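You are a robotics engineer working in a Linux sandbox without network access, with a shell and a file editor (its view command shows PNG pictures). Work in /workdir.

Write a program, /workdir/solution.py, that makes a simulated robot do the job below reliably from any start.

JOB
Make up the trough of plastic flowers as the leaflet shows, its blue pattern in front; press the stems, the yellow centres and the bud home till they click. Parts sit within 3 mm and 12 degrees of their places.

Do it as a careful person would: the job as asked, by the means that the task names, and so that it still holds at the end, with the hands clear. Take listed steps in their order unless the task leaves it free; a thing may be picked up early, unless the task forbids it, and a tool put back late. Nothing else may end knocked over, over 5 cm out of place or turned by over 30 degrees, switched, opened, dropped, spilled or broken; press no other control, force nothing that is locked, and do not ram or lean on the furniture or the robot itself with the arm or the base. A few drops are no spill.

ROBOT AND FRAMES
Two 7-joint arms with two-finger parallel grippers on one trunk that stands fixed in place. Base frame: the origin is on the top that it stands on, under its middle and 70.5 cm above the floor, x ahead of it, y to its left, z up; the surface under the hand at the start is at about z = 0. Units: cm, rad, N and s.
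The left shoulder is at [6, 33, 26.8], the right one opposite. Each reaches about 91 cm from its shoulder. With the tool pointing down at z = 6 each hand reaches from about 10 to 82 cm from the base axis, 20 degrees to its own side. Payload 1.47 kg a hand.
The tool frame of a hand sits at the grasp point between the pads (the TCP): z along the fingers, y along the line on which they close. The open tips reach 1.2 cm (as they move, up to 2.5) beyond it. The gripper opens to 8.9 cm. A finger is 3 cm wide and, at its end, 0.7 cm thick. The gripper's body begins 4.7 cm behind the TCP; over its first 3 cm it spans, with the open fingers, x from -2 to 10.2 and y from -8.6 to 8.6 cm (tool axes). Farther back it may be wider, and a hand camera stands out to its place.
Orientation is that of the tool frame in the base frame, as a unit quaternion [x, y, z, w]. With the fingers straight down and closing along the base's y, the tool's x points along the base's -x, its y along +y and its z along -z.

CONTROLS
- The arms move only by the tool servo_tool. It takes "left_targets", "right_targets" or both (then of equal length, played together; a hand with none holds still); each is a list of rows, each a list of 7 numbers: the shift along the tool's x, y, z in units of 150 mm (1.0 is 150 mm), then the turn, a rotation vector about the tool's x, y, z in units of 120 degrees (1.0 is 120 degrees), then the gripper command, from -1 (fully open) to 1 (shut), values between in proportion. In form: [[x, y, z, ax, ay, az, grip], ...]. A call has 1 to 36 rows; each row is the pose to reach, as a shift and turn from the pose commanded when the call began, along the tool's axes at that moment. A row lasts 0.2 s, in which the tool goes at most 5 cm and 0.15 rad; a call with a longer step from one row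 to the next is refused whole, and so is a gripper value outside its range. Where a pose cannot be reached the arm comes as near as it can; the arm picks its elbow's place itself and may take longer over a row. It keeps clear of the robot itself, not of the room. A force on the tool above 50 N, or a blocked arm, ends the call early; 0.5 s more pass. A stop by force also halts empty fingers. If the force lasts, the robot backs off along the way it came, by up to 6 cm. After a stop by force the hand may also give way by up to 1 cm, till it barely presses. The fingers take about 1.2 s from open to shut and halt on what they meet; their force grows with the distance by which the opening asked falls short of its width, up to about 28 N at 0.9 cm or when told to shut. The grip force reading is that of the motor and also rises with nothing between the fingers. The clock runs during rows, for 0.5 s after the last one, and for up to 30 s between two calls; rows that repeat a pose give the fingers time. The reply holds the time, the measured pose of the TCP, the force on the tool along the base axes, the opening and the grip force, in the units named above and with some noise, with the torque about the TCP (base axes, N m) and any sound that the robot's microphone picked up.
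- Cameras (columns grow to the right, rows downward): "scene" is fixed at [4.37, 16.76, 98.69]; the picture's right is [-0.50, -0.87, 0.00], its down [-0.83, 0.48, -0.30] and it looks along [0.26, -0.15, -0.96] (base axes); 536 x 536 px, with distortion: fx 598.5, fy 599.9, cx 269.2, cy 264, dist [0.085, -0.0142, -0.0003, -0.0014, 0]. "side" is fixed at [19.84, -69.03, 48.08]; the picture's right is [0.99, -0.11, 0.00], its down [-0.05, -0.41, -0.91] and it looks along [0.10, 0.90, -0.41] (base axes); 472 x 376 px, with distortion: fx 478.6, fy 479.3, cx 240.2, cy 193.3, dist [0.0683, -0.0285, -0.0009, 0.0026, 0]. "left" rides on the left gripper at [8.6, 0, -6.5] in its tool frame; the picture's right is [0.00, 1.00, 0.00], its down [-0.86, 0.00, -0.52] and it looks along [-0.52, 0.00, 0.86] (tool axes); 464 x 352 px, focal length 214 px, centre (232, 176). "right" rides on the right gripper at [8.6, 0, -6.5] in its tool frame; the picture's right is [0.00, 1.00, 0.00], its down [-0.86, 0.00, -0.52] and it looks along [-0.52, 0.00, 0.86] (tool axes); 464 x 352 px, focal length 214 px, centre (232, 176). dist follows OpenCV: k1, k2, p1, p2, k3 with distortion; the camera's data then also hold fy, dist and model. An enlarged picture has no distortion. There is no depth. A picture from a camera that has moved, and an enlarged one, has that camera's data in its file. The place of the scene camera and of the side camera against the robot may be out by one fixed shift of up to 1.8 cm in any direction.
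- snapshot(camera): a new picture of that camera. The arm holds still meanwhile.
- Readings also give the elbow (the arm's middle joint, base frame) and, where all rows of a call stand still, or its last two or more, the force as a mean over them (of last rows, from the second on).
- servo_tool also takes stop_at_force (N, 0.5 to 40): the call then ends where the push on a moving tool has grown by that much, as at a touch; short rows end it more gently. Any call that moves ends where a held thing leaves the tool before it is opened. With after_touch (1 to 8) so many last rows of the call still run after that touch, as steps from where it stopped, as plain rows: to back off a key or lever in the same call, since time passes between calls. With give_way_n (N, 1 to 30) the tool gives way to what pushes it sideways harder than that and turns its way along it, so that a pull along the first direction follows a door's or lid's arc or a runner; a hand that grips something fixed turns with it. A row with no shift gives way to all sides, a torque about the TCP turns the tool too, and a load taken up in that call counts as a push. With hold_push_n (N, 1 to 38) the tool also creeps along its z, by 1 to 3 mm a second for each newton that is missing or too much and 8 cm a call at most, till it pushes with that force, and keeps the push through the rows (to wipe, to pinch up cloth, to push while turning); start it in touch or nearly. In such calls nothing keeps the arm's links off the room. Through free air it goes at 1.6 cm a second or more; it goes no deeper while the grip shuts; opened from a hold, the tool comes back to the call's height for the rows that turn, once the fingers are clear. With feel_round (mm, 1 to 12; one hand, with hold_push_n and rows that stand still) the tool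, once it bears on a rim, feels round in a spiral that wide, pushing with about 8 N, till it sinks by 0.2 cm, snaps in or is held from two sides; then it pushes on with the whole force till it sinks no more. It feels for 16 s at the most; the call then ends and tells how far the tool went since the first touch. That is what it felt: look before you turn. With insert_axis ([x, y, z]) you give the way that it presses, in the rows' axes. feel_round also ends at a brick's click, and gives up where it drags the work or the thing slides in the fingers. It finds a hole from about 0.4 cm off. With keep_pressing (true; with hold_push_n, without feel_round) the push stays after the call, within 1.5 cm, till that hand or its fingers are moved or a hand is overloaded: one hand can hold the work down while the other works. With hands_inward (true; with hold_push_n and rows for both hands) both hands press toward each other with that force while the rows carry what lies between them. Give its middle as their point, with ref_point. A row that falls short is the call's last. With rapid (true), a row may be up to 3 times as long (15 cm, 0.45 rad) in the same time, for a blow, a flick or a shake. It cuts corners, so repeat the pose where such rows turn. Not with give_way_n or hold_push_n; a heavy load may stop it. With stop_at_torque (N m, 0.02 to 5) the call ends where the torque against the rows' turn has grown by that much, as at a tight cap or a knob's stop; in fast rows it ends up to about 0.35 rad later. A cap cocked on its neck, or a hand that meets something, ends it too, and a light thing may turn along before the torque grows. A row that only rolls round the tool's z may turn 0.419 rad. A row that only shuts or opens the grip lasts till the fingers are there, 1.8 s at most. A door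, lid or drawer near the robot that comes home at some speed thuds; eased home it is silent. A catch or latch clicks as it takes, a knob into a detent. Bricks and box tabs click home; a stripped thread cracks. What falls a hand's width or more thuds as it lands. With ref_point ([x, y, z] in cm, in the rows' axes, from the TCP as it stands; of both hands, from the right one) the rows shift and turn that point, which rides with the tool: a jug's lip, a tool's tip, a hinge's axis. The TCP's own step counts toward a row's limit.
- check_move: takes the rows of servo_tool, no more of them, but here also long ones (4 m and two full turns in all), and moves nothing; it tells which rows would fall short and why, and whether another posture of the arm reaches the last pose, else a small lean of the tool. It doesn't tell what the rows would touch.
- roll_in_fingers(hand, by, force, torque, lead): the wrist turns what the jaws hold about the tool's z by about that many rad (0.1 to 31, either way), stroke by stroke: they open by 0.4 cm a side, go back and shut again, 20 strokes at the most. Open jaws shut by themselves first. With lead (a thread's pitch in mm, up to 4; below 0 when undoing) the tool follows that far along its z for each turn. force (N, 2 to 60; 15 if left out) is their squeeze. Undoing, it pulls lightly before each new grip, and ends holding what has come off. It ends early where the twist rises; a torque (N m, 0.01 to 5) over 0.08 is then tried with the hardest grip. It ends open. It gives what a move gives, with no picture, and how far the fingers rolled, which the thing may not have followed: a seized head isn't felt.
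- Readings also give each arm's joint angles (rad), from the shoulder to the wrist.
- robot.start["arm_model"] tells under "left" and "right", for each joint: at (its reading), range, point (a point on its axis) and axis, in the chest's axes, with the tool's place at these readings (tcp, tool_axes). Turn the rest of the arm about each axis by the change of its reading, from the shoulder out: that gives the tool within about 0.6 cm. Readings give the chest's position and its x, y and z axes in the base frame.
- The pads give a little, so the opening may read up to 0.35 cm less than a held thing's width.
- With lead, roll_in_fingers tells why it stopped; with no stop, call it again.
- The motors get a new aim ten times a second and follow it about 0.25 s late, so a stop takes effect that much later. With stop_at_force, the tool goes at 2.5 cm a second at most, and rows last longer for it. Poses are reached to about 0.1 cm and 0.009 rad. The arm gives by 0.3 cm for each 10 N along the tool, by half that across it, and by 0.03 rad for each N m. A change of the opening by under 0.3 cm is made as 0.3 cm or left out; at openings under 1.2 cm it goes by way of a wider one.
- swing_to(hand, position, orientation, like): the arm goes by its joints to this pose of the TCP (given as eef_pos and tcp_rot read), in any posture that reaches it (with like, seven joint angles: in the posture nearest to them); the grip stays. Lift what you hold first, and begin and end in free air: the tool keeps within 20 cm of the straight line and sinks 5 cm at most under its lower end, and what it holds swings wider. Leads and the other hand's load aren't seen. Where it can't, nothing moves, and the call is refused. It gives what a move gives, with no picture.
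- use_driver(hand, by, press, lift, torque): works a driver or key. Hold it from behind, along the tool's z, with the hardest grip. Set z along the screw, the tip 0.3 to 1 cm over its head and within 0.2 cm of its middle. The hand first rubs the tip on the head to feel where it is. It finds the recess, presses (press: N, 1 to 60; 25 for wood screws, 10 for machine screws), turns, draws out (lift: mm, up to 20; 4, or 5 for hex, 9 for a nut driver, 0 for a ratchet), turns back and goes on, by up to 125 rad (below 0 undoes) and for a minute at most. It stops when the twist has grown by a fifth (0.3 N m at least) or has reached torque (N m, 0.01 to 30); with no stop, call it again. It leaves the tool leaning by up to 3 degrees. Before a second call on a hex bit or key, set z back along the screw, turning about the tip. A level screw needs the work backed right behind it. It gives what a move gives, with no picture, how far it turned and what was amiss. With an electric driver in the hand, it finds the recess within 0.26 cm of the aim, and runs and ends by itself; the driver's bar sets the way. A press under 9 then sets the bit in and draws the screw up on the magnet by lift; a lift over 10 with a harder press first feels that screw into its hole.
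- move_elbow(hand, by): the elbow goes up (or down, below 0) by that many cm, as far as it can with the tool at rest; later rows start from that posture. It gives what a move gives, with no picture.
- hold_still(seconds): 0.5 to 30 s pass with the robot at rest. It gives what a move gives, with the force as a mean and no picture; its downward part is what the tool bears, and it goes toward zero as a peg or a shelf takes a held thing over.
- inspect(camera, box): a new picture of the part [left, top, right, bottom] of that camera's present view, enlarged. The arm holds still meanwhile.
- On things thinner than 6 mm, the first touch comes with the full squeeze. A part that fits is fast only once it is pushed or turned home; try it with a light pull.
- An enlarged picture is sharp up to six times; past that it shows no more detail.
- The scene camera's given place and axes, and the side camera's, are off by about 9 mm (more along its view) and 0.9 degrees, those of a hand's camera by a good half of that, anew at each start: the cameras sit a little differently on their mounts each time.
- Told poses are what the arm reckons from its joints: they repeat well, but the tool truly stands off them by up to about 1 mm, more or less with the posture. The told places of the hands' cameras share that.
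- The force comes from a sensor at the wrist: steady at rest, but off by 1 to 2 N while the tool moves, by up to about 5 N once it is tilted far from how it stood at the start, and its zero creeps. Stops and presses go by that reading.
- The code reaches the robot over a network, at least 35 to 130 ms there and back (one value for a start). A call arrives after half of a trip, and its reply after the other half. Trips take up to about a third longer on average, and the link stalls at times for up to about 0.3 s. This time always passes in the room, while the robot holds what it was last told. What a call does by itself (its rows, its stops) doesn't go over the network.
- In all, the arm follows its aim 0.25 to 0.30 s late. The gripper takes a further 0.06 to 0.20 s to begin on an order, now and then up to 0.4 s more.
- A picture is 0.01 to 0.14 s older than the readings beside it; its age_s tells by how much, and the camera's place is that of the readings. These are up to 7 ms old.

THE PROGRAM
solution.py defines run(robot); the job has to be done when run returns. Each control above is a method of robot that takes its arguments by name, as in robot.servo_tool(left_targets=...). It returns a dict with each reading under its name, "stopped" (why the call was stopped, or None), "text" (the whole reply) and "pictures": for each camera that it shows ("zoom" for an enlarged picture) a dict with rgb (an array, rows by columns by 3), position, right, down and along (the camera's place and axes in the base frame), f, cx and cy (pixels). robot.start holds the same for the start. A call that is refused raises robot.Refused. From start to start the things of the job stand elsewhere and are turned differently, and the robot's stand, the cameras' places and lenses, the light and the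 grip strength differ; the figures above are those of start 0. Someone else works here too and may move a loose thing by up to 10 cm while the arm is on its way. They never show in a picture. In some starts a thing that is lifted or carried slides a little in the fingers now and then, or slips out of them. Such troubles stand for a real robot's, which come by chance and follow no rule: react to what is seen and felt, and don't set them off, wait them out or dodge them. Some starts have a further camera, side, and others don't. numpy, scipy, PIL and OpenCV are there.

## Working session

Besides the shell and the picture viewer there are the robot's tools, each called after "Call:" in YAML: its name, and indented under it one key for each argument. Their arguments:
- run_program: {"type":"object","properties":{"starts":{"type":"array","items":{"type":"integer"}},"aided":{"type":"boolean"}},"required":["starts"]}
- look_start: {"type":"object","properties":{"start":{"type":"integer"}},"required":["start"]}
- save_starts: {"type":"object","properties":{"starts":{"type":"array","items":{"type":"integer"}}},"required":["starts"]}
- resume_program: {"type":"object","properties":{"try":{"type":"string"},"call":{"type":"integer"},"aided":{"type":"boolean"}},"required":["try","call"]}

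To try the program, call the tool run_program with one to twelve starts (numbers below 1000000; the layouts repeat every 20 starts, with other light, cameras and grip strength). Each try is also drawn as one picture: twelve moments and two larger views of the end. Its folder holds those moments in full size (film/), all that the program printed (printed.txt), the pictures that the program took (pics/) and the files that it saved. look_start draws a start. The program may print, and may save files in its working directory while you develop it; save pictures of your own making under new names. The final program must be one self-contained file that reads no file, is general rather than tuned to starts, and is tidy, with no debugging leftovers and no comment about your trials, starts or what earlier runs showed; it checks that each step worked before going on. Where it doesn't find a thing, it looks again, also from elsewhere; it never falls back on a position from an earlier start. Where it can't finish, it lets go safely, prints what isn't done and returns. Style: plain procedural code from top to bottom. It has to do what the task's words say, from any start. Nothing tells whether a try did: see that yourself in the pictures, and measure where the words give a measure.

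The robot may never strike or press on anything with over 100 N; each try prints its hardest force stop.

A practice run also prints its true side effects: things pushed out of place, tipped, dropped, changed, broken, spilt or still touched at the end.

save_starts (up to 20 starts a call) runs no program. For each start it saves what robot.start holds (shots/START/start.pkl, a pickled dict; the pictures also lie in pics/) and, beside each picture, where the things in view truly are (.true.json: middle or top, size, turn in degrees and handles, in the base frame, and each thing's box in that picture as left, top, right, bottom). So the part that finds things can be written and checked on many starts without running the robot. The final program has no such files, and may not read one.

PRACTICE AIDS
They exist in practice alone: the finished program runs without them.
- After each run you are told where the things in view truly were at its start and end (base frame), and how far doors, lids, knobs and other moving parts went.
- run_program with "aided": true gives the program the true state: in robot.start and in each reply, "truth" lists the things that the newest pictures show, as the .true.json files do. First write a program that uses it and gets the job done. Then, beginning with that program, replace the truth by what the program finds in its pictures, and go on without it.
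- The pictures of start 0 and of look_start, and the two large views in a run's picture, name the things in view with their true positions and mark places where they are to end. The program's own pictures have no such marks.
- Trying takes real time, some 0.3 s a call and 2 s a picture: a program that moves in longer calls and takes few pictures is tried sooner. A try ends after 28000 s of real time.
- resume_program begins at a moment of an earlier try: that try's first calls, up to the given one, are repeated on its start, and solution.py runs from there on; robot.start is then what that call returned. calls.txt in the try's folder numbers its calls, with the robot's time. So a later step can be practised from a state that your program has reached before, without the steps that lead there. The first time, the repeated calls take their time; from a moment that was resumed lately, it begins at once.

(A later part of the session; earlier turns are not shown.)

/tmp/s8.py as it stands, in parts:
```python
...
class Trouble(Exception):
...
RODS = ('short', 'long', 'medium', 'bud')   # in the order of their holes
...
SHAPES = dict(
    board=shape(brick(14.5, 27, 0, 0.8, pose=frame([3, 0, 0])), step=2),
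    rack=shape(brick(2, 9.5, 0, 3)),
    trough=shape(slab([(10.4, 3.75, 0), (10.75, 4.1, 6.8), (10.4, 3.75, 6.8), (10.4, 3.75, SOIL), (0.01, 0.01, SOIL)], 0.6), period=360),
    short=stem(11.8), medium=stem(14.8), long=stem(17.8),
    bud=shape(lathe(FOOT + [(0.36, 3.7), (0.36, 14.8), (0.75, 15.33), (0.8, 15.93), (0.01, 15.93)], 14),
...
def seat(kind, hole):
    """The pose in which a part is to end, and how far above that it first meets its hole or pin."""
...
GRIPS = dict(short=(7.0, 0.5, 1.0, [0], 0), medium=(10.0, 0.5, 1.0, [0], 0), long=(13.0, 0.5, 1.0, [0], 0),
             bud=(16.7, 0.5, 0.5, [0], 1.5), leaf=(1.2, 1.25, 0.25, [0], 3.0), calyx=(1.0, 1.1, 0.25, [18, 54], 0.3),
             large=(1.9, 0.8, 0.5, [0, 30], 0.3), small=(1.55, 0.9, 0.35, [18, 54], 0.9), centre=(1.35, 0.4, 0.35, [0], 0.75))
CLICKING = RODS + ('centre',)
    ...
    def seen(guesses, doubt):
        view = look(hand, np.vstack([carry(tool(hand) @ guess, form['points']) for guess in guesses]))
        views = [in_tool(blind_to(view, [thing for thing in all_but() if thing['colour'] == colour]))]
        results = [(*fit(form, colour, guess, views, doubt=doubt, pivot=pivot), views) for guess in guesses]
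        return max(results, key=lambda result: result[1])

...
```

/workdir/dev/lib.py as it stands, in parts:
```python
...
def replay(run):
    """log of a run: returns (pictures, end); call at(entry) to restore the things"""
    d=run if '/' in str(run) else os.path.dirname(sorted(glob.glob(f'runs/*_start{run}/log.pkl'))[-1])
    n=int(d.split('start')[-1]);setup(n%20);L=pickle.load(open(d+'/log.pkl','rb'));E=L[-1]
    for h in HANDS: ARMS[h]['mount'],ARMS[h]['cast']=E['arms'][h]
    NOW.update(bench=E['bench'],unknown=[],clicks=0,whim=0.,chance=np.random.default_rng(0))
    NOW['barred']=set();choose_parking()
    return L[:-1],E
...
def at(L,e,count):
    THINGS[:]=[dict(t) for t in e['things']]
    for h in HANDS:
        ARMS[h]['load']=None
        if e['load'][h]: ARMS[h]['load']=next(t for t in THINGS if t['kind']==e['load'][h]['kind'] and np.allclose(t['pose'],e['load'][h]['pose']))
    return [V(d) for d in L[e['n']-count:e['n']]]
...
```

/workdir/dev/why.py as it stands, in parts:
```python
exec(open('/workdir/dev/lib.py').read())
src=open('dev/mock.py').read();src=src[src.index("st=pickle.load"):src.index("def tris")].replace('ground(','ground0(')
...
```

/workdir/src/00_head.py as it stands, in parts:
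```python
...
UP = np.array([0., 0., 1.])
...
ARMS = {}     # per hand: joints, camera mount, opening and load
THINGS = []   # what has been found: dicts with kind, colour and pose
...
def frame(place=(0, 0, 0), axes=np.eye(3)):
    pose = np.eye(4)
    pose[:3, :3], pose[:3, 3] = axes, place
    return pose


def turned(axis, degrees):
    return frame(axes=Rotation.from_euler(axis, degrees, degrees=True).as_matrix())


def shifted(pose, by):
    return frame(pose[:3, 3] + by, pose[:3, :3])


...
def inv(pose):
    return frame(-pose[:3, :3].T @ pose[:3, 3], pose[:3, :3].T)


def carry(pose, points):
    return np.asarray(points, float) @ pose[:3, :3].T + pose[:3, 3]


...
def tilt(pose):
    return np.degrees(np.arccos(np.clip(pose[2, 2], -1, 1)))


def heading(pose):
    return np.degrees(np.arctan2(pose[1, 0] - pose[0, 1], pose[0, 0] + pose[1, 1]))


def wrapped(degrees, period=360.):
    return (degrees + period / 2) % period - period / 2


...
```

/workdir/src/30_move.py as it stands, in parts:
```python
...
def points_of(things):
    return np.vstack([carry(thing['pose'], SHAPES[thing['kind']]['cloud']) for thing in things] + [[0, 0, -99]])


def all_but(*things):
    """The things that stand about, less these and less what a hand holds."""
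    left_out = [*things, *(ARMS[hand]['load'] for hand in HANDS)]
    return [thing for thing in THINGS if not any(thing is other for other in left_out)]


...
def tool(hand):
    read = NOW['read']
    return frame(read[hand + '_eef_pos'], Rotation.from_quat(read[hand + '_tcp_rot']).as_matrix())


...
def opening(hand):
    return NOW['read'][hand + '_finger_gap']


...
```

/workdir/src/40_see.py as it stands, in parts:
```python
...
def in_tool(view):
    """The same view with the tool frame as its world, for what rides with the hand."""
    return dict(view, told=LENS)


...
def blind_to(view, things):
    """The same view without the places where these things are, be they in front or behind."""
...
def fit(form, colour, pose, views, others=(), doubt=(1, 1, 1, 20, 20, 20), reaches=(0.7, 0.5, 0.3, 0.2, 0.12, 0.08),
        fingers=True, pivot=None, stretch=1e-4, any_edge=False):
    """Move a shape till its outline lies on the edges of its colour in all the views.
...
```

```bash
cd /workdir; export OMP_NUM_THREADS=1 OPENBLAS_NUM_THREADS=1; cat > dev/r10.py <<'E'
exec(open('/workdir/dev/lib.py').read())
for run in sys.argv[1:]:
    L,E=replay(run);seen=set()
    for e in E['views']:
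        if not e['tag'].startswith('grasp-') or e['n'] in seen: continue
        seen.add(e['n']);h=L[e['n']-1]['hand']
        first=[x for x in E['views'] if x['tag'].startswith('grasp-') and x['time']<=e['time'] and x['load'][h] and np.allclose(x['load'][h]['pose'],e['load'][h]['pose'])][0]
        v=at(L,e,1)[0];ld=ARMS[h]['load'];taken=first['old'];kind=ld['kind'];rod=kind in RODS
        if rod: continue
        sq=np.clip(opening(h)/ld['width'],.7,1) if kind=='leaf' else 1
        form=dict(SHAPES[kind],points=carry(inv(taken)@frame(axes=np.diag([1,sq,1]))@taken,SHAPES[kind]['points']))
        down=-tool(h)[2,:3]*[1,0,1];pivot=inv(taken)@frame(carry(taken,GRIPS[kind][0]*UP))@turned('y',np.degrees(np.arctan2(down[0],down[2])))
        vs=[in_tool(blind_to(v,[t for t in all_but() if t['colour']==ld['colour']]))]
        out=[]
        for ae,S,stv in((0,.15,1e-4),(1,.15,.02),(1,.25,.02)):
            SHARP=S;kw=dict(doubt=(0.03,0.03 if kind in CLICKING else .1,.1,.5,3,8),pivot=pivot,stretch=stv,any_edge=ae,reaches=(.7,.5,.3,.2,.12,.08) if not ae else (.3,.3,.2,.12,.08))
            p,s=fit(form,ld['colour'],taken,vs,**kw)
            false=max(fit(form,ld['colour'],taken@pivot@frame(d*UP)@turned('y',w)@inv(pivot),vs,**kw)[1] for d,w in((-.7,0),(0,25),(0,-25)))
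            d=(p-taken)[:3,3];r=np.degrees(Rotation.from_matrix(p[:3,:3]@taken[:3,:3].T).as_rotvec())
            out.append(f"{s:.2f}/{false:.2f} {d[0]:5.2f}{d[1]:5.2f}{d[2]:5.2f} {r[1]:3.0f}{r[2]:3.0f}")
        print(run[-2:],f"{e['time']:4.0f} {kind:6s} {ld['colour'][:3]}",' | '.join(out))
E
python dev/r10.py runs/028_start42 runs/023_start23 runs/023_start25
```

```text
42  492 leaf   gre 0.70/0.71  0.01-0.00 0.02   1 -0 | 0.99/0.76  0.01-0.00 0.02   0 -0 | 0.99/0.69  0.00-0.00 0.02   0 -0
42  511 leaf   gre 0.88/0.87  0.02-0.01 0.03   1 -1 | 0.98/0.74  0.04-0.01 0.02   2 -1 | 0.98/0.71  0.04-0.01 0.02   2 -1
42  564 leaf   gre 0.81/0.79  0.02 0.00 0.02   0  0 | 1.00/0.67  0.02-0.01 0.01   0  0 | 1.00/0.60  0.02-0.01 0.01   0  0
42  578 leaf   gre 0.78/0.77  0.02-0.01 0.02   0  0 | 1.00/0.71  0.02-0.01 0.02   0  0 | 0.98/0.65  0.02-0.01 0.02   0  0
42  659 leaf   gre 0.50/0.38 -0.00-0.01 0.01  -0  3 | 0.92/0.75  0.02-0.00-0.02   1 -1 | 0.93/0.62  0.02-0.00-0.01   1 -1
42  659 leaf   gre 0.59/0.60  0.05 0.00 0.01   2 -0 | 0.99/0.80  0.02 0.01-0.02   1 -1 | 0.99/0.75  0.02 0.01-0.02   1 -1
42  868 leaf   gre 0.76/0.78  0.01-0.00 0.01   0 -0 | 0.99/0.73  0.01-0.00 0.02   0  0 | 0.99/0.71  0.01-0.00 0.02   0  0
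42  881 leaf   gre 0.80/0.37  0.02-0.00 0.02   0  0 | 0.99/0.68  0.02-0.00 0.02   0  0 | 0.98/0.64  0.02-0.00 0.02   0  0
42  939 calyx  gre 1.00/0.99 -0.00-0.12 0.07  -0 -0 | 1.00/0.99 -0.00-0.12 0.07  -0 -0 | 1.00/0.99 -0.00-0.12 0.07  -0 -0
42  952 calyx  gre 0.99/0.99  0.01-0.13 0.06  -0 11 | 0.99/0.78  0.01-0.13 0.07  -0 11 | 1.00/0.49  0.01-0.13 0.07   0 11
42 1304 calyx  gre 0.99/0.99 -0.01 0.11 0.04  -0 -0 | 0.99/0.99 -0.01 0.12 0.02  -0 -0 | 0.99/0.99 -0.01 0.12 0.02  -0 -0
42 1316 calyx  gre 0.99/0.98 -0.02 0.12 0.06   0 15 | 0.99/0.57 -0.01 0.12 0.04  -0 15 | 0.99/0.49 -0.01 0.12 0.04  -1 15
42 1542 calyx  gre 0.98/0.99 -0.02 0.12-0.00  -0  3 | 0.99/0.99  0.00 0.12-0.03  -0  3 | 0.99/0.99 -0.00 0.12-0.03  -0  3
42 1554 calyx  gre 0.96/0.98 -0.01 0.12-0.02  -0  3 | 0.98/0.98  0.00 0.12-0.04  -0  3 | 0.99/0.97  0.00 0.13-0.04  -0  3
42 1616 large  red 0.81/0.80 -0.02 0.03 0.07   0  0 | 0.94/0.57 -0.09 0.03 0.09  -3  0 | 0.93/0.55 -0.09 0.03 0.09  -3  0
42 1637 large  red 0.92/0.93 -0.04 0.03 0.09  -0  0 | 0.95/0.64 -0.08 0.03 0.09  -2  0 | 0.94/0.69 -0.08 0.03 0.09  -2  0
42 1710 large  ora 0.83/0.90  0.03 0.04 0.06   1  1 | 0.94/0.53 -0.08 0.00 0.12  -3 -0 | 0.93/0.51 -0.09-0.00 0.12  -3 -0
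42 1725 large  ora 0.68/0.73  0.03 0.03 0.00   1 -0 | 0.95/0.56 -0.10 0.01 0.12  -3  0 | 0.94/0.53 -0.10 0.00 0.12  -3 -0
42 1767 large  pin 0.88/0.91 -0.01 0.01 0.06   0 -0 | 0.95/0.62 -0.09-0.00 0.10  -3 -0 | 0.93/0.57 -0.08-0.00 0.10  -2 -0
42 1788 large  pin 0.86/0.89 -0.00 0.01 0.08   0 -0 | 0.96/0.61 -0.07-0.00 0.11  -2 -1 | 0.96/0.51 -0.06-0.01 0.11  -2 -1
42 1834 small  red 0.78/0.79  0.02 0.05 0.05   1  1 | 0.96/0.89 -0.07 0.05 0.09  -3  1 | 0.94/0.88 -0.06 0.06 0.09  -2  1
42 1859 small  red 0.90/0.86  0.02 0.06 0.06   1  1 | 0.93/0.67 -0.07 0.05 0.08  -3  1 | 0.93/0.66 -0.07 0.05 0.08  -3  1
42 1911 small  ora 0.48/0.64  0.29-0.11-0.31  13 -4 | 0.92/0.60 -0.04 0.06 0.12  -2  1 | 0.93/0.59 -0.04 0.05 0.11  -2  1
42 1911 small  ora 0.44/0.64  0.23-0.14-0.22  10 -6 | 0.96/0.63 -0.03 0.06 0.11  -1  1 | 0.94/0.63 -0.03 0.06 0.11  -1  1
42 1926 small  ora 0.79/0.82 -0.00 0.09 0.11   0  3 | 0.93/0.52 -0.07 0.07 0.11  -3  1 | 0.92/0.46 -0.08 0.07 0.12  -3  1
42 1976 small  pin 0.47/0.53  0.00-0.06 0.05  -0 -0 | 0.94/0.52 -0.04-0.03 0.08  -2  0 | 0.94/0.67 -0.04-0.03 0.09  -2  0
42 1976 small  pin 0.48/0.55  0.02 0.02-0.01   1  2 | 0.95/0.54 -0.03-0.04 0.08  -2 -0 | 0.95/0.60 -0.03-0.04 0.08  -2 -0
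42 1995 small  pin 0.61/0.77  0.00-0.08 0.05  -0 -1 | 0.89/0.67 -0.02-0.04 0.04  -1 -0 | 0.89/0.83 -0.02-0.03 0.04  -1 -0
42 2083 centre yel 0.89/0.87 -0.00 0.02 0.16   1 -1 | 1.00/1.00  0.01 0.02 0.12  -0 -1 | 1.00/1.00  0.01 0.02 0.12  -0 -1
42 2160 centre yel 0.98/1.00  0.01 0.00 0.07  -0 -1 | 1.00/1.00  0.04 0.00 0.05   1 -1 | 1.00/1.00  0.04 0.00 0.05   1 -1
42 2194 centre yel 0.98/0.99  0.03 0.00 0.06   1 -1 | 1.00/1.00  0.04 0.00 0.06   1 -0 | 1.00/1.00  0.04 0.00 0.06   1 -0
42 2650 centre yel 0.89/0.88  0.05 0.02 0.16   2 -1 | 1.00/0.85  0.05 0.02 0.15   2 -1 | 1.00/0.68  0.05 0.02 0.15   2 -1
42 2740 centre yel 0.80/0.79 -0.11 0.01 0.04  -4 -2 | 1.00/1.00 -0.00 0.00-0.01  -0 -2 | 1.00/1.00 -0.00 0.00-0.01  -0 -2
42 2761 centre yel 0.82/0.83 -0.07 0.01 0.02  -2  0 | 1.00/1.00  0.01 0.01-0.01   0  2 | 1.00/1.00  0.01 0.01-0.01   0  2
23  309 leaf   gre 0.87/0.88  0.01-0.00-0.02  -0 -0 | 1.00/1.00  0.02-0.01-0.02   1 -0 | 1.00/1.00  0.02-0.01-0.02   1 -0
23  437 leaf   gre 0.94/0.95 -0.00-0.01-0.03  -0 -0 | 1.00/0.76 -0.00-0.00-0.03  -0 -0 | 1.00/1.00 -0.00-0.00-0.03  -0 -0
23  452 leaf   gre 0.86/0.89  0.01-0.01-0.03   0 -0 | 1.00/0.74  0.01-0.02-0.03   0 -0 | 0.99/0.72  0.01-0.02-0.03   0 -0
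23  497 leaf   gre 0.75/0.73  0.01 0.01-0.00   0 -1 | 0.99/0.58  0.02 0.01-0.01   1 -1 | 0.99/0.55  0.02 0.01-0.01   1 -1
23  510 leaf   gre 0.91/0.92  0.01 0.01 0.01   0 -1 | 0.99/0.52  0.00 0.01 0.01  -0 -1 | 0.99/0.52  0.00 0.01 0.01  -0 -1
23  589 leaf   gre 0.75/0.76 -0.04-0.01 0.06  -0  0 | 1.00/1.00 -0.03-0.01 0.02  -1  0 | 1.00/1.00 -0.03-0.01 0.02  -1  0
23  710 calyx  gre 0.97/0.97 -0.02 0.11 0.02  -0  1 | 0.99/0.99 -0.01 0.11 0.00  -0  1 | 0.99/0.99 -0.01 0.11 0.00  -0  1
23  723 calyx  gre 0.99/0.99 -0.01 0.11 0.00  -0  1 | 1.00/0.99 -0.01 0.11-0.01  -0  1 | 1.00/0.99 -0.01 0.11-0.01  -0  1
23  766 calyx  gre 0.96/0.98 -0.01 0.11 0.01  -0  1 | 1.00/0.99 -0.01 0.11-0.00  -0  1 | 0.99/0.99 -0.01 0.11-0.00  -0  1
23  779 calyx  gre 1.00/0.99 -0.01 0.12-0.01   0  1 | 1.00/0.99 -0.01 0.12-0.01  -0  1 | 1.00/0.83 -0.01 0.12-0.01  -0  1
23  828 calyx  gre 0.98/0.97 -0.01 0.12 0.04  -0 -1 | 1.00/0.99 -0.00 0.12 0.04  -0 -1 | 1.00/1.00 -0.00 0.12 0.04  -0 -1
23  842 calyx  gre 0.99/1.00 -0.01 0.12 0.05  -0 -1 | 0.99/0.58 -0.01 0.12 0.04  -0 -1 | 1.00/0.68 -0.01 0.12 0.04  -1 -1
23  886 large  red 0.73/0.79  0.01 0.01 0.10   0 -0 | 0.86/0.49 -0.03 0.03 0.15  -1  0 | 0.85/0.53 -0.03 0.03 0.15  -1  0
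23  900 large  red 0.78/0.81  0.04 0.00 0.09   1 -0 | 0.88/0.58  0.01 0.01 0.13  -1 -0 | 0.85/0.49  0.01 0.01 0.12  -1 -0
23  946 large  ora 0.73/0.82  0.02 0.02-0.01   1  1 | 0.92/0.51 -0.03-0.01 0.05  -1  0 | 0.91/0.47 -0.02-0.01 0.05  -1  0
23  968 large  ora 0.76/0.80  0.03 0.02-0.00   1  0 | 0.92/0.70 -0.02 0.00 0.06  -1  0 | 0.91/0.69 -0.03-0.00 0.06  -1  0
23 1010 large  pin 0.53/0.59 -0.04 0.11-0.04  -1  1 | 0.99/0.58 -0.16 0.00 0.11  -5  0 | 0.97/0.59 -0.14 0.01 0.11  -4  0
23 1027 large  pin 0.87/0.92 -0.05 0.01 0.08  -1 -0 | 0.94/0.65 -0.12-0.01 0.10  -4 -1 | 0.94/0.62 -0.12-0.01 0.10  -4 -1
23 1078 small  red 0.83/0.91 -0.00 0.07 0.05   1  1 | 0.93/0.94 -0.08 0.06 0.07  -3  1 | 0.92/0.92 -0.08 0.06 0.07  -3  1
23 1096 small  red 0.77/0.82 -0.05 0.10 0.09  -2  2 | 0.87/0.65 -0.07 0.07 0.05  -3  1 | 0.87/0.63 -0.07 0.07 0.05  -3  1
23 1138 small  ora 0.75/0.84 -0.00-0.01-0.01   1 -1 | 0.92/0.60 -0.05-0.02 0.03  -2  0 | 0.92/0.69 -0.04-0.02 0.03  -2  0
23 1153 small  ora 0.51/0.59  0.00 0.06-0.02   0  2 | 0.89/0.88 -0.07-0.00 0.06  -3  1 | 0.89/0.90 -0.07-0.00 0.06  -3  1
23 1153 small  ora 0.59/0.62 -0.01 0.06 0.01  -0  3 | 0.94/0.92 -0.06-0.01 0.06  -3  1 | 0.93/0.89 -0.06-0.01 0.06  -2  1
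23 1296 small  ora 0.86/0.86  0.01 0.03 0.04   1  1 | 0.95/0.97 -0.06 0.05 0.05  -2  1 | 0.95/0.94 -0.06 0.04 0.06  -2  1
23 1309 small  ora 0.71/0.78 -0.01 0.07 0.04  -0  2 | 0.90/0.68 -0.07 0.06 0.07  -3  2 | 0.91/0.64 -0.05 0.05 0.05  -2  1
23 1349 small  pin 0.63/0.63 -0.01 0.03 0.01  -0  2 | 0.90/0.64 -0.04-0.04 0.03  -1 -0 | 0.92/0.92 -0.04-0.04 0.03  -2  0
23 1366 small  pin 0.52/0.59  0.01 0.03-0.05   1  2 | 0.91/0.90 -0.07-0.03 0.05  -3  1 | 0.90/0.88 -0.05-0.04 0.03  -2  0
23 1417 centre yel 0.82/0.84  0.00-0.01 0.10  -1  0 | 1.00/0.98  0.01 0.01 0.08  -1 -0 | 1.00/0.98  0.01 0.01 0.08  -1 -0
23 1473 centre yel 1.00/0.99 -0.02 0.03 0.14   1 -1 | 1.00/1.00  0.00 0.02 0.07  -1 -1 | 1.00/1.00  0.00 0.02 0.07  -1 -1
23 1513 centre yel 0.98/0.98 -0.06 0.02 0.03  -2  1 | 1.00/1.00 -0.02 0.02 0.02  -1  1 | 1.00/1.00 -0.02 0.02 0.02  -1  1
23 1529 centre yel 0.95/0.95 -0.06 0.02 0.04  -2  3 | 1.00/1.00 -0.03 0.02 0.03  -1  1 | 1.00/1.00 -0.03 0.02 0.03  -1  1
23 1643 centre yel 0.80/0.80  0.02 0.09 0.10  -0 -4 | 1.00/0.86  0.01-0.01 0.07  -2  1 | 1.00/0.79  0.01-0.01 0.07  -2  1
23 1715 centre yel 1.00/1.00 -0.05 0.00 0.05  -2 -0 | 1.00/1.00 -0.04 0.00 0.03  -2 -0 | 1.00/1.00 -0.04 0.00 0.03  -2 -0
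23 1771 centre yel 0.89/0.89 -0.05 0.00 0.01  -2 -2 | 1.00/1.00  0.01 0.00-0.02   1 -3 | 1.00/1.00  0.01 0.00-0.02   1 -3
23 1786 centre yel 0.97/0.98 -0.02 0.00 0.00  -0 -1 | 1.00/0.99  0.01 0.00-0.02   0 -1 | 1.00/0.99  0.01 0.00-0.02   0 -1
23 1933 centre yel 1.00/0.99 -0.06 0.01 0.02  -2 -5 | 0.99/0.99 -0.02 0.01 0.01  -1 -4 | 0.99/0.99 -0.02 0.01 0.01  -1 -4
23 1953 centre yel 1.00/1.00 -0.05 0.00 0.02  -2 -4 | 1.00/1.00 -0.02 0.00 0.01  -1 -3 | 1.00/1.00 -0.02 0.00 0.01  -1 -3
25  293 leaf   gre 0.80/0.76  0.01-0.02 0.03   0 -1 | 0.99/0.76 -0.02-0.04 0.04  -1 -1 | 0.98/0.61 -0.02-0.04 0.04  -1 -1
25  314 leaf   gre 0.81/0.85  0.02-0.06 0.02   1 -0 | 0.99/0.62 -0.00-0.04 0.04  -0 -1 | 0.99/0.55  0.00-0.04 0.04  -0 -1
25  520 leaf   gre 0.85/0.88  0.03 0.01-0.02   1  0 | 0.99/0.99  0.01 0.01 0.01   1  0 | 0.99/0.99  0.01 0.01 0.01   1  0
25  541 leaf   gre 0.89/0.91  0.02 0.01-0.02   0  0 | 1.00/0.99  0.01 0.01 0.00   0  0 | 1.00/0.99  0.01 0.01 0.00   0  0
25  721 calyx  gre 1.00/1.00  0.00 0.13 0.01   0  1 | 1.00/1.00  0.00 0.13 0.01   0  1 | 1.00/0.99  0.00 0.13 0.01   0  1
25  850 calyx  gre 0.99/1.00 -0.00 0.09 0.02  -0 -1 | 1.00/1.00 -0.00 0.09 0.02  -0 -1 | 1.00/1.00 -0.00 0.09 0.02  -0 -1
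25  865 calyx  gre 0.99/0.97 -0.00 0.11-0.04  -0-10 | 1.00/0.64 -0.00 0.11-0.04  -0-10 | 0.98/0.96  0.00 0.11-0.04   0 -9
```

```bash
cd /workdir; export OMP_NUM_THREADS=1 OPENBLAS_NUM_THREADS=1; cat > dev/r11.py <<'E'
exec(open('/workdir/dev/lib.py').read())
ims=[]
for run in sys.argv[1:]:
    L,E=replay(run)
    for e in E['views']:
        kind=e['tag'].split()[0][8:]
        if not e['tag'].startswith('examine-') or kind not in('small','large','centre','calyx','leaf') or e['old'][2,3]<7.5: continue
        vs=at(L,e,2);t=min((t for t in THINGS if t['kind']==kind),key=lambda t:np.linalg.norm(t['pose']-e['old']))
        if 'hole' not in t: continue
        tests=[(kind,t)]+[('small',None)]*(kind=='large')
        for k,tt in tests:
            g=seat(k,t['hole'])[0];others=points_of(all_but(tt) if tt else all_but());out=[]
            kw=dict(doubt=(.1,.1,.2,2,2,15),reaches=(.4,.3,.2,.12,.08),any_edge=True)
            for P in (g,g@turned('z',14),g@turned('z',-25),shifted(g,.7*UP)):
                p,s=fit(SHAPES[k],t['colour'],P,vs,others,**kw);o=inv(g)@p
                out.append(f"{s:.2f} xy{np.hypot(*o[:2,3]):.2f} z{o[2,3]:5.2f} T{tilt(o):.0f} {wrapped(heading(o),SHAPES[k]['period']):3.0f}")
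            print(run[-2:],f"{e['time']:4.0f} {k:6s} {t['colour'][:3]}{' ' if tt else '!'}",' | '.join(out))
E
python dev/r11.py runs/028_start42 runs/023_start23
```

```text
42  541 leaf   gre  0.98 xy0.09 z-0.08 T0  -3 | 0.37 xy0.04 z-0.22 T8  11 | 0.31 xy0.07 z-0.02 T0 -24 | 0.97 xy0.08 z-0.06 T0  -3
42  615 leaf   gre  0.99 xy0.02 z-0.08 T0   0 | 0.63 xy0.08 z-0.05 T5   4 | 0.36 xy0.01 z-0.08 T1 -25 | 0.51 xy0.08 z 0.27 T7  -0
42  914 leaf   gre  1.00 xy0.17 z-0.05 T0   7 | 1.00 xy0.17 z-0.05 T0   7 | 0.27 xy0.11 z-0.14 T2 -27 | 1.00 xy0.16 z-0.02 T0   7
42  971 calyx  gre  0.97 xy0.04 z 0.12 T0  -1 | 0.97 xy0.04 z 0.12 T0  -1 | 0.39 xy0.03 z-0.14 T4 -31 | 0.62 xy0.36 z 0.74 T5   1
42 1335 calyx  gre  0.98 xy0.10 z-0.04 T0  -0 | 0.98 xy0.10 z-0.04 T0  -0 | 0.33 xy0.07 z-0.24 T6 -32 | 0.62 xy0.06 z 0.38 T3  -1
42 1574 calyx  gre  0.99 xy0.04 z 0.08 T1   0 | 0.99 xy0.04 z 0.08 T1   0 | 0.41 xy0.05 z 0.08 T1 -29 | 0.98 xy0.05 z 0.12 T1   0
42 1655 large  red  0.95 xy0.03 z-0.04 T2   1 | 0.95 xy0.03 z-0.04 T2   1 | 0.51 xy0.09 z 0.02 T2 -28 | 0.76 xy0.03 z 0.02 T3  -0
42 1655 small  red! 0.29 xy0.12 z 0.54 T0  -3 | 0.15 xy0.27 z 0.21 T2   4 | 0.12 xy0.21 z 0.14 T0 -21 | 0.30 xy0.17 z 0.54 T0  -0
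42 1744 large  ora  0.92 xy0.09 z-0.07 T1  -0 | 0.92 xy0.09 z-0.07 T1   0 | 0.53 xy0.06 z-0.03 T2 -23 | 0.91 xy0.09 z-0.06 T1  -0
42 1744 small  ora! 0.12 xy0.13 z 0.29 T1   6 | 0.12 xy0.20 z 0.10 T0  16 | 0.21 xy0.25 z 0.15 T3 -26 | 0.24 xy0.16 z 0.82 T3   0
42 1807 large  pin  0.91 xy0.06 z-0.08 T0   0 | 0.91 xy0.06 z-0.08 T0   0 | 0.50 xy0.01 z-0.05 T1 -26 | 0.92 xy0.06 z-0.07 T0   0
42 1807 small  pin! 0.28 xy0.05 z 0.12 T3  -6 | 0.23 xy0.04 z 0.09 T2  13 | 0.26 xy0.04 z-0.04 T2 -21 | 0.31 xy0.11 z 0.77 T3  -1
42 1875 small  red  0.89 xy0.02 z-0.01 T3   1 | 0.89 xy0.03 z 0.00 T3   1 | 0.61 xy0.07 z-0.05 T2 -15 | 0.47 xy0.06 z 0.56 T3   2
42 1947 small  ora  0.95 xy0.05 z-0.00 T1   3 | 0.95 xy0.05 z-0.01 T1   3 | 0.52 xy0.11 z-0.12 T1 -15 | 0.96 xy0.05 z 0.02 T1   3
42 2033 small  pin  0.95 xy0.04 z 0.01 T0   0 | 0.94 xy0.05 z 0.01 T0   0 | 0.55 xy0.02 z-0.07 T2 -25 | 0.56 xy0.12 z 0.56 T5  -4
42 2228 centre yel  1.00 xy0.14 z 0.08 T1   3 | 1.00 xy0.14 z 0.08 T1   3 | 1.00 xy0.14 z 0.08 T1   0 | 0.99 xy0.14 z 0.11 T1   2
42 2791 centre yel  0.99 xy0.09 z 0.09 T1  -1 | 0.99 xy0.09 z 0.11 T1   1 | 0.99 xy0.08 z 0.11 T1  -6 | 0.99 xy0.08 z 0.13 T1   0
23  477 leaf   gre  0.96 xy0.03 z-0.13 T0  -0 | 0.24 xy0.14 z-0.55 T2  14 | 0.25 xy0.03 z-0.21 T2 -23 | 0.97 xy0.03 z-0.11 T0  -0
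23  556 leaf   gre  0.97 xy0.06 z-0.08 T0  -1 | 0.46 xy0.07 z 0.03 T7   6 | 0.39 xy0.03 z-0.03 T3 -26 | 0.35 xy0.03 z 0.78 T3   0
23  743 calyx  gre  0.98 xy0.09 z 0.08 T0  -1 | 0.99 xy0.08 z 0.09 T0  -1 | 0.39 xy0.08 z-0.38 T5 -22 | 0.98 xy0.08 z 0.12 T0  -1
23  799 calyx  gre  0.95 xy0.02 z 0.08 T3  -1 | 0.94 xy0.02 z 0.08 T3  -1 | 0.38 xy0.17 z 0.15 T10 -26 | 0.61 xy0.21 z 0.67 T5  -1
23  862 calyx  gre  0.97 xy0.03 z 0.05 T0   1 | 0.97 xy0.04 z 0.05 T1   1 | 0.39 xy0.03 z 0.05 T1 -29 | 0.49 xy0.16 z 0.88 T4  -0
23  920 large  red  0.93 xy0.05 z 0.01 T1  -0 | 0.69 xy0.04 z 0.04 T1   4 | 0.53 xy0.07 z-0.06 T3 -22 | 0.93 xy0.05 z 0.01 T1  -0
23  920 small  red! 0.15 xy0.15 z 0.12 T2  -0 | 0.15 xy0.21 z 0.19 T2  16 | 0.13 xy0.07 z-0.01 T2 -30 | 0.26 xy0.21 z 0.59 T5  19
23  988 large  ora  0.90 xy0.05 z-0.05 T1   1 | 0.72 xy0.09 z-0.06 T2   3 | 0.54 xy0.10 z-0.09 T2 -25 | 0.90 xy0.06 z-0.04 T1   1
23  988 small  ora! 0.12 xy0.09 z 0.04 T1  -3 | 0.14 xy0.12 z 0.25 T1  16 | 0.23 xy0.11 z 0.43 T3 -28 | 0.34 xy0.14 z 0.67 T2   8
23 1047 large  pin  0.94 xy0.06 z-0.01 T1   0 | 0.94 xy0.06 z-0.01 T1   0 | 0.53 xy0.03 z-0.05 T1 -20 | 0.94 xy0.05 z 0.00 T1   0
23 1047 small  pin! 0.17 xy0.15 z 0.14 T1   0 | 0.15 xy0.14 z 0.14 T1  17 | 0.17 xy0.16 z-0.15 T0 -15 | 0.26 xy0.18 z 0.76 T2   8
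23 1113 small  red  0.90 xy0.02 z 0.07 T1   2 | 0.89 xy0.02 z 0.07 T1   2 | 0.59 xy0.03 z-0.08 T2 -16 | 0.88 xy0.03 z 0.10 T0   2
23 1326 small  ora  0.92 xy0.02 z 0.09 T1   1 | 0.93 xy0.02 z 0.09 T1   1 | 0.56 xy0.12 z 0.18 T3 -19 | 0.52 xy0.09 z 0.68 T5  -8
23 1382 small  pin  0.85 xy0.05 z 0.08 T1   1 | 0.91 xy0.04 z 0.08 T1   1 | 0.68 xy0.08 z 0.03 T3 -14 | 0.65 xy0.06 z 0.42 T5  -1
23 1572 centre yel  0.43 xy0.13 z-0.35 T8   7 | 0.41 xy0.12 z-0.45 T9  -5 | 0.32 xy0.18 z-0.37 T2   6 | 0.49 xy0.14 z 0.59 T5  -3
```

```bash
cd /workdir && wc -l src/* && cat src/00_head.py src/10_arms.py
```

```text
   88 src/00_head.py
  162 src/10_arms.py
   73 src/20_mesh.py
   56 src/25_shapes.py
  349 src/30_move.py
  267 src/40_see.py
  170 src/50_survey.py
  176 src/55_find.py
   36 src/58_places.py
  218 src/60_plan.py
  284 src/70_handle.py
  134 src/80_job.py
 2013 total
"""Make up the trough of plastic flowers as the leaflet shows.

Units are cm, N and degrees (joint angles in rad). A pose is a 4 x 4 matrix.
The file runs from the bottom layer up: poses, the arms, the shapes of the
parts, clearance and moves, seeing, handling, and last the job itself.
"""
from functools import cache, lru_cache
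from itertools import combinations, product

import cv2
import numpy as np
from scipy import ndimage
from scipy.optimize import least_squares, linear_sum_assignment
from scipy.spatial import cKDTree
from scipy.spatial.distance import cdist
from scipy.spatial.transform import Rotation

HANDS = ('left', 'right')
UP = np.array([0., 0., 1.])
NOW = {}      # the robot, its latest readings and the place of the bench
ARMS = {}     # per hand: joints, camera mount, opening and load
THINGS = []   # what has been found: dicts with kind, colour and pose


class Trouble(Exception):
    """A step did not work out; the caller may try it anew."""


# ---------------------------------------------------------------- poses

def frame(place=(0, 0, 0), axes=np.eye(3)):
    pose = np.eye(4)
    pose[:3, :3], pose[:3, 3] = axes, place
    return pose


def turned(axis, degrees):
    return frame(axes=Rotation.from_euler(axis, degrees, degrees=True).as_matrix())


def shifted(pose, by):
    return frame(pose[:3, 3] + by, pose[:3, :3])


def nudged(pose, change):
    return pose @ frame(change[:3], Rotation.from_rotvec(change[3:]).as_matrix())


def inv(pose):
    return frame(-pose[:3, :3].T @ pose[:3, 3], pose[:3, :3].T)


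def carry(pose, points):
    return np.asarray(points, float) @ pose[:3, :3].T + pose[:3, 3]


def unit(vectors):
    return vectors / (np.linalg.norm(vectors, axis=-1, keepdims=True) + 1e-12)


def apart(a, b):
    """Distance and angle between two poses."""
    step = inv(a) @ b
    return np.linalg.norm(step[:3, 3]), np.degrees(Rotation.from_matrix(step[:3, :3]).magnitude())


def straight(a, b, pace):
    """Poses on the straight way from a to b, at most pace cm, or five times as many degrees, apart."""
    turn, count = Rotation.from_matrix((inv(a) @ b)[:3, :3]).as_rotvec(), int(np.dot(apart(a, b), [1, 0.2]) / pace) + 1
    return [shifted(nudged(a, np.r_[0, 0, 0, turn * share]), (b - a)[:3, 3] * share) for share in np.linspace(0, 1, count + 1)[1:]]


def tilt(pose):
    return np.degrees(np.arccos(np.clip(pose[2, 2], -1, 1)))


def heading(pose):
    return np.degrees(np.arctan2(pose[1, 0] - pose[0, 1], pose[0, 0] + pose[1, 1]))


def wrapped(degrees, period=360.):
    return (degrees + period / 2) % period - period / 2


def downward(yaw, lean=0., roll=0.):
    """Tool pointing down with its camera toward yaw; lean raises the camera."""
    return turned('z', yaw) @ turned('x', 180) @ turned('y', lean) @ turned('x', roll)


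# ---------------------------------------------------------------- the arms

UPPER_ARM = np.array([5.25, 0, 29.3])
FOREARM = np.array([-7.75, 0, 34.25])
WRIST = np.array([-7.6, 0, 24.68])
HINGES = (2, 1, 2, 1, 2, 1, 2)
WIDEST = 8.9
# Within these joint angles the elbow is up and the wrist is not flipped.
NATURAL = np.array([[-2.3, 2.3], [-1.5, 1.8], [-1.2, 1.2], [0.5, 3.1], [-1.7, 1.7], [-0.3, 2.9], [-3.0, 3.0]])


def about_z(angle):
    c, s, o = np.cos(angle), np.sin(angle), np.zeros(len(angle))
    return np.stack([c, -s, o, s, c, o, o, o, o + 1], -1).reshape(-1, 3, 3)


def about_y(angle):
    c, s, o = np.cos(angle), np.sin(angle), np.zeros(len(angle))
    return np.stack([c, o, s, o, o + 1, o, -s, o, c], -1).reshape(-1, 3, 3)


def read_arms(start):
    for hand in HANDS:
        model = start['arm_model'][hand]
        back, signs = np.eye(3), []
        for axis, at, k in zip(model['axis'], model['at'], HINGES):
            signs.append(np.sign((back @ axis)[k]))
            back = back @ Rotation.from_rotvec(-at * unit(np.array(axis))).as_matrix()
        ARMS[hand] = dict(
            signs=np.array(signs), range=np.array(model['range']),
            shoulder=np.array(model['point'][0]) + start['chest position'],
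            roll=np.radians(heading(back @ np.array(model['tool_axes']).T)),
            gap=start[hand + '_finger_gap'], load=None, mount=np.eye(4))


def links(hand, joints):
    """Origins and axes of the seven links, for each row of joint angles."""
    arm = ARMS[hand]
    t = np.atleast_2d(joints) * arm['signs']
    axes = [about_z(t[:, 0])]
    for k in range(1, 6):
        axes.append(axes[-1] @ (about_y if k % 2 else about_z)(t[:, k]))
    axes.append(axes[-1] @ about_z(t[:, 6] + arm['roll']))
    shoulder = np.tile(arm['shoulder'], (len(t), 1))
    elbow = shoulder + axes[2] @ UPPER_ARM
    wrist = elbow + axes[3] @ FOREARM
    origins = [shoulder, shoulder, elbow, elbow, wrist, wrist, wrist + axes[5] @ WRIST]
    return np.stack(origins, 1), np.stack(axes, 1)


def tool_at(hand, joints):
    origins, axes = links(hand, joints)
    return frame(origins[0, 6], axes[0, 6])


def spare(joints, limits):
    """How far each joint is from the nearer of its limits."""
    return np.minimum(joints - limits[:, 0], limits[:, 1] - joints)


def postures(hand, pose, count=240):
    """Joint angles that give this tool pose, sampled along the last joint."""
    arm = ARMS[hand]
    t7 = np.linspace(-3.0, 3.0, count)
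    sixth = pose[:3, :3] @ about_z(-t7 - arm['roll'])
    line = pose[:3, 3] - sixth @ WRIST - arm['shoulder']
    span = np.linalg.norm(line, axis=1)
    a, b = np.linalg.norm(UPPER_ARM), np.linalg.norm(FOREARM)
    bend = (span ** 2 - a ** 2 - b ** 2) / (2 * a * b)
    t4 = np.arctan2(*UPPER_ARM[::2]) - np.arctan2(*FOREARM[::2]) + np.arccos(np.clip(bend, -1, 1))
    chord = UPPER_ARM + about_y(t4) @ FOREARM
    slant = np.arctan2(chord[:, 0], chord[:, 2])
    aim = about_z(np.arctan2(line[:, 1], line[:, 0])) @ about_y(np.arccos(line[:, 2] / span))
    y = np.einsum('nji,nj->ni', aim, sixth[:, :, 1])
    swivel = -np.cos(t4 - slant) * y[:, 2] / (np.sin(t4 - slant) * np.hypot(y[:, 0], y[:, 1]) + 1e-12)
    found = []
    for side in (1, -1):
        psi = np.arctan2(y[:, 1], y[:, 0]) + side * np.arccos(np.clip(swivel, -1, 1))
        third = aim @ about_z(psi) @ about_y(-slant)
        rest = np.swapaxes(third @ about_y(t4), 1, 2) @ sixth
        t5, t6 = np.arctan2(-rest[:, 0, 1], rest[:, 1, 1]), np.arctan2(-rest[:, 2, 0], rest[:, 2, 2])
        for s in (1, -1):
            t1 = np.arctan2(s * third[:, 1, 2], s * third[:, 0, 2])
            t2 = s * np.arccos(np.clip(third[:, 2, 2], -1, 1))
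            t3 = np.arctan2(s * third[:, 2, 1], -s * third[:, 2, 0])
            joints = np.stack([t1, t2, t3, t4, t5, t6, t7], 1) * arm['signs']
            found.append(joints[(spare(joints, arm['range']) > 0.12).all(1) & (abs(bend) < 0.985) & (abs(swivel) < 1)])
    return np.concatenate(found)


def leverage(origins, axes):
    """How the tool shifts (in units of 30 cm) and turns as each joint turns."""
    hinges = axes[:, range(7), :, HINGES].transpose(1, 0, 2)
    return np.concatenate([np.cross(hinges, origins[:, 6:] - origins) / 30, hinges], 2).transpose(0, 2, 1)


def agility(hand, joints):
    """About 0.3 in a handy posture; near 0 where the tool can hardly move in some direction."""
    return np.linalg.svd(leverage(*links(hand, joints)), compute_uv=False)[:, -1]


def led(hand, joints, poses):
    """The postures that the arm takes up, from each of these, as its tool is led through poses close together.

    It turns its joints as little as it can.
    """
    joints, found = np.atleast_2d(joints), []
    for pose in poses:
        for _ in range(2):
            origins, axes = links(hand, joints)
            miss = np.c_[(pose[:3, 3] - origins[:, 6]) / 30, np.cross(axes[:, 6], pose[:3, :3], axisa=1, axisb=0).sum(1) / 2]
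            lever = leverage(origins, axes)
            pull = np.linalg.solve(lever @ lever.transpose(0, 2, 1) + 1e-4 * np.eye(6), miss[..., None])
            joints = joints + (lever * pull).sum(1) * ARMS[hand]['signs']
        found.append(joints)
    return np.array(found)


def tip_reach(gap):
    """How far the finger tips stand beyond the tool point at this opening."""
    return np.sqrt(5.5 ** 2 - (gap / 2 - 0.9) ** 2) - 3.0


def chain(points, radius):
    """Balls (x, y, z, r) along a broken line."""
    balls = [[*points[0], radius]]
        count = int(np.ceil(np.linalg.norm(np.subtract(b, a)) / radius))
        balls += [[*p, radius] for p in np.linspace(a, b, count + 1)[1:]]
    return balls


ARM_HULL = [
    (1, chain([(0, 0, 0), (0, -8, 0), (0, -8, 9), (0, 0, 13), (0, 0, 20)], 5.5)),
    (2, chain([(-5.25, 0, -9), (-3, -5, -4), (0, -6, 0)], 5.5)),
    (3, chain([(0, 6, 0), (-7.75, 3, 3), (-7.75, 0, 16)], 6.0)),
    (4, chain([(0, 0, -18), (0, 8, -9), (0, 8, 0), (0, -2, 0)], 4.8)),
    (5, chain([(0, 0, 0), (-7.6, 0, 0)], 5.3) + chain([(-7.6, 0, 4), (-7.6, 0, 9)], 4.6))]
ARM_LINK = np.array([k for k, balls in ARM_HULL for _ in balls])
ARM_BALLS = np.array([ball for _, balls in ARM_HULL for ball in balls], float)


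@lru_cache(maxsize=200)
def hand_balls(gap):
    """The gripper, its fingers and its camera as balls in the tool frame."""
    tip, y = tip_reach(gap), gap / 2
    half = chain([(x, y + 0.35, tip - z) for x, z in ((-1.15, 3.7), (-1.15, 0.36), (1.15, 0.36), (1.15, 3.7))], 0.36)
    half += chain([(0, y + 0.7, tip - 1.3), (0, y + 0.7, tip - 3.7)], 0.7)
    for x in (-0.6, 0.6):
        half += chain([(x, y + 1.3, tip - 4.9), (x, y + 2.8, tip - 6.0), (x / 3, 4.1 + 0.36 * gap, tip - 7.0)], 1.3)
        half += [[x, 1.1, -6.7, 2.2], [x, 3.3, -6.7, 2.2]]
    half += [[0, 0.7, -9.5, 3.4], [0, 2.2, -9.5, 3.4], [0, 1.5, -13, 4.0]]
    middle = [[-4.2, 0, -9, 2.3], [-4.2, 0, -11.3, 2.3], [8.9, 0, -7.0, 2.3], [6.2, 0, -10.2, 1.4]]
    return np.vstack([half, np.array(half) * [1, -1, 1, 1], middle])


def arm_points(hand, joints):
    origins, axes = links(hand, joints)
    centres = ARM_BALLS[:, :3] * [1, 1 if hand == 'left' else -1, 1]
    return origins[:, ARM_LINK] + np.einsum('nkij,kj->nki', axes[:, ARM_LINK], centres)
```

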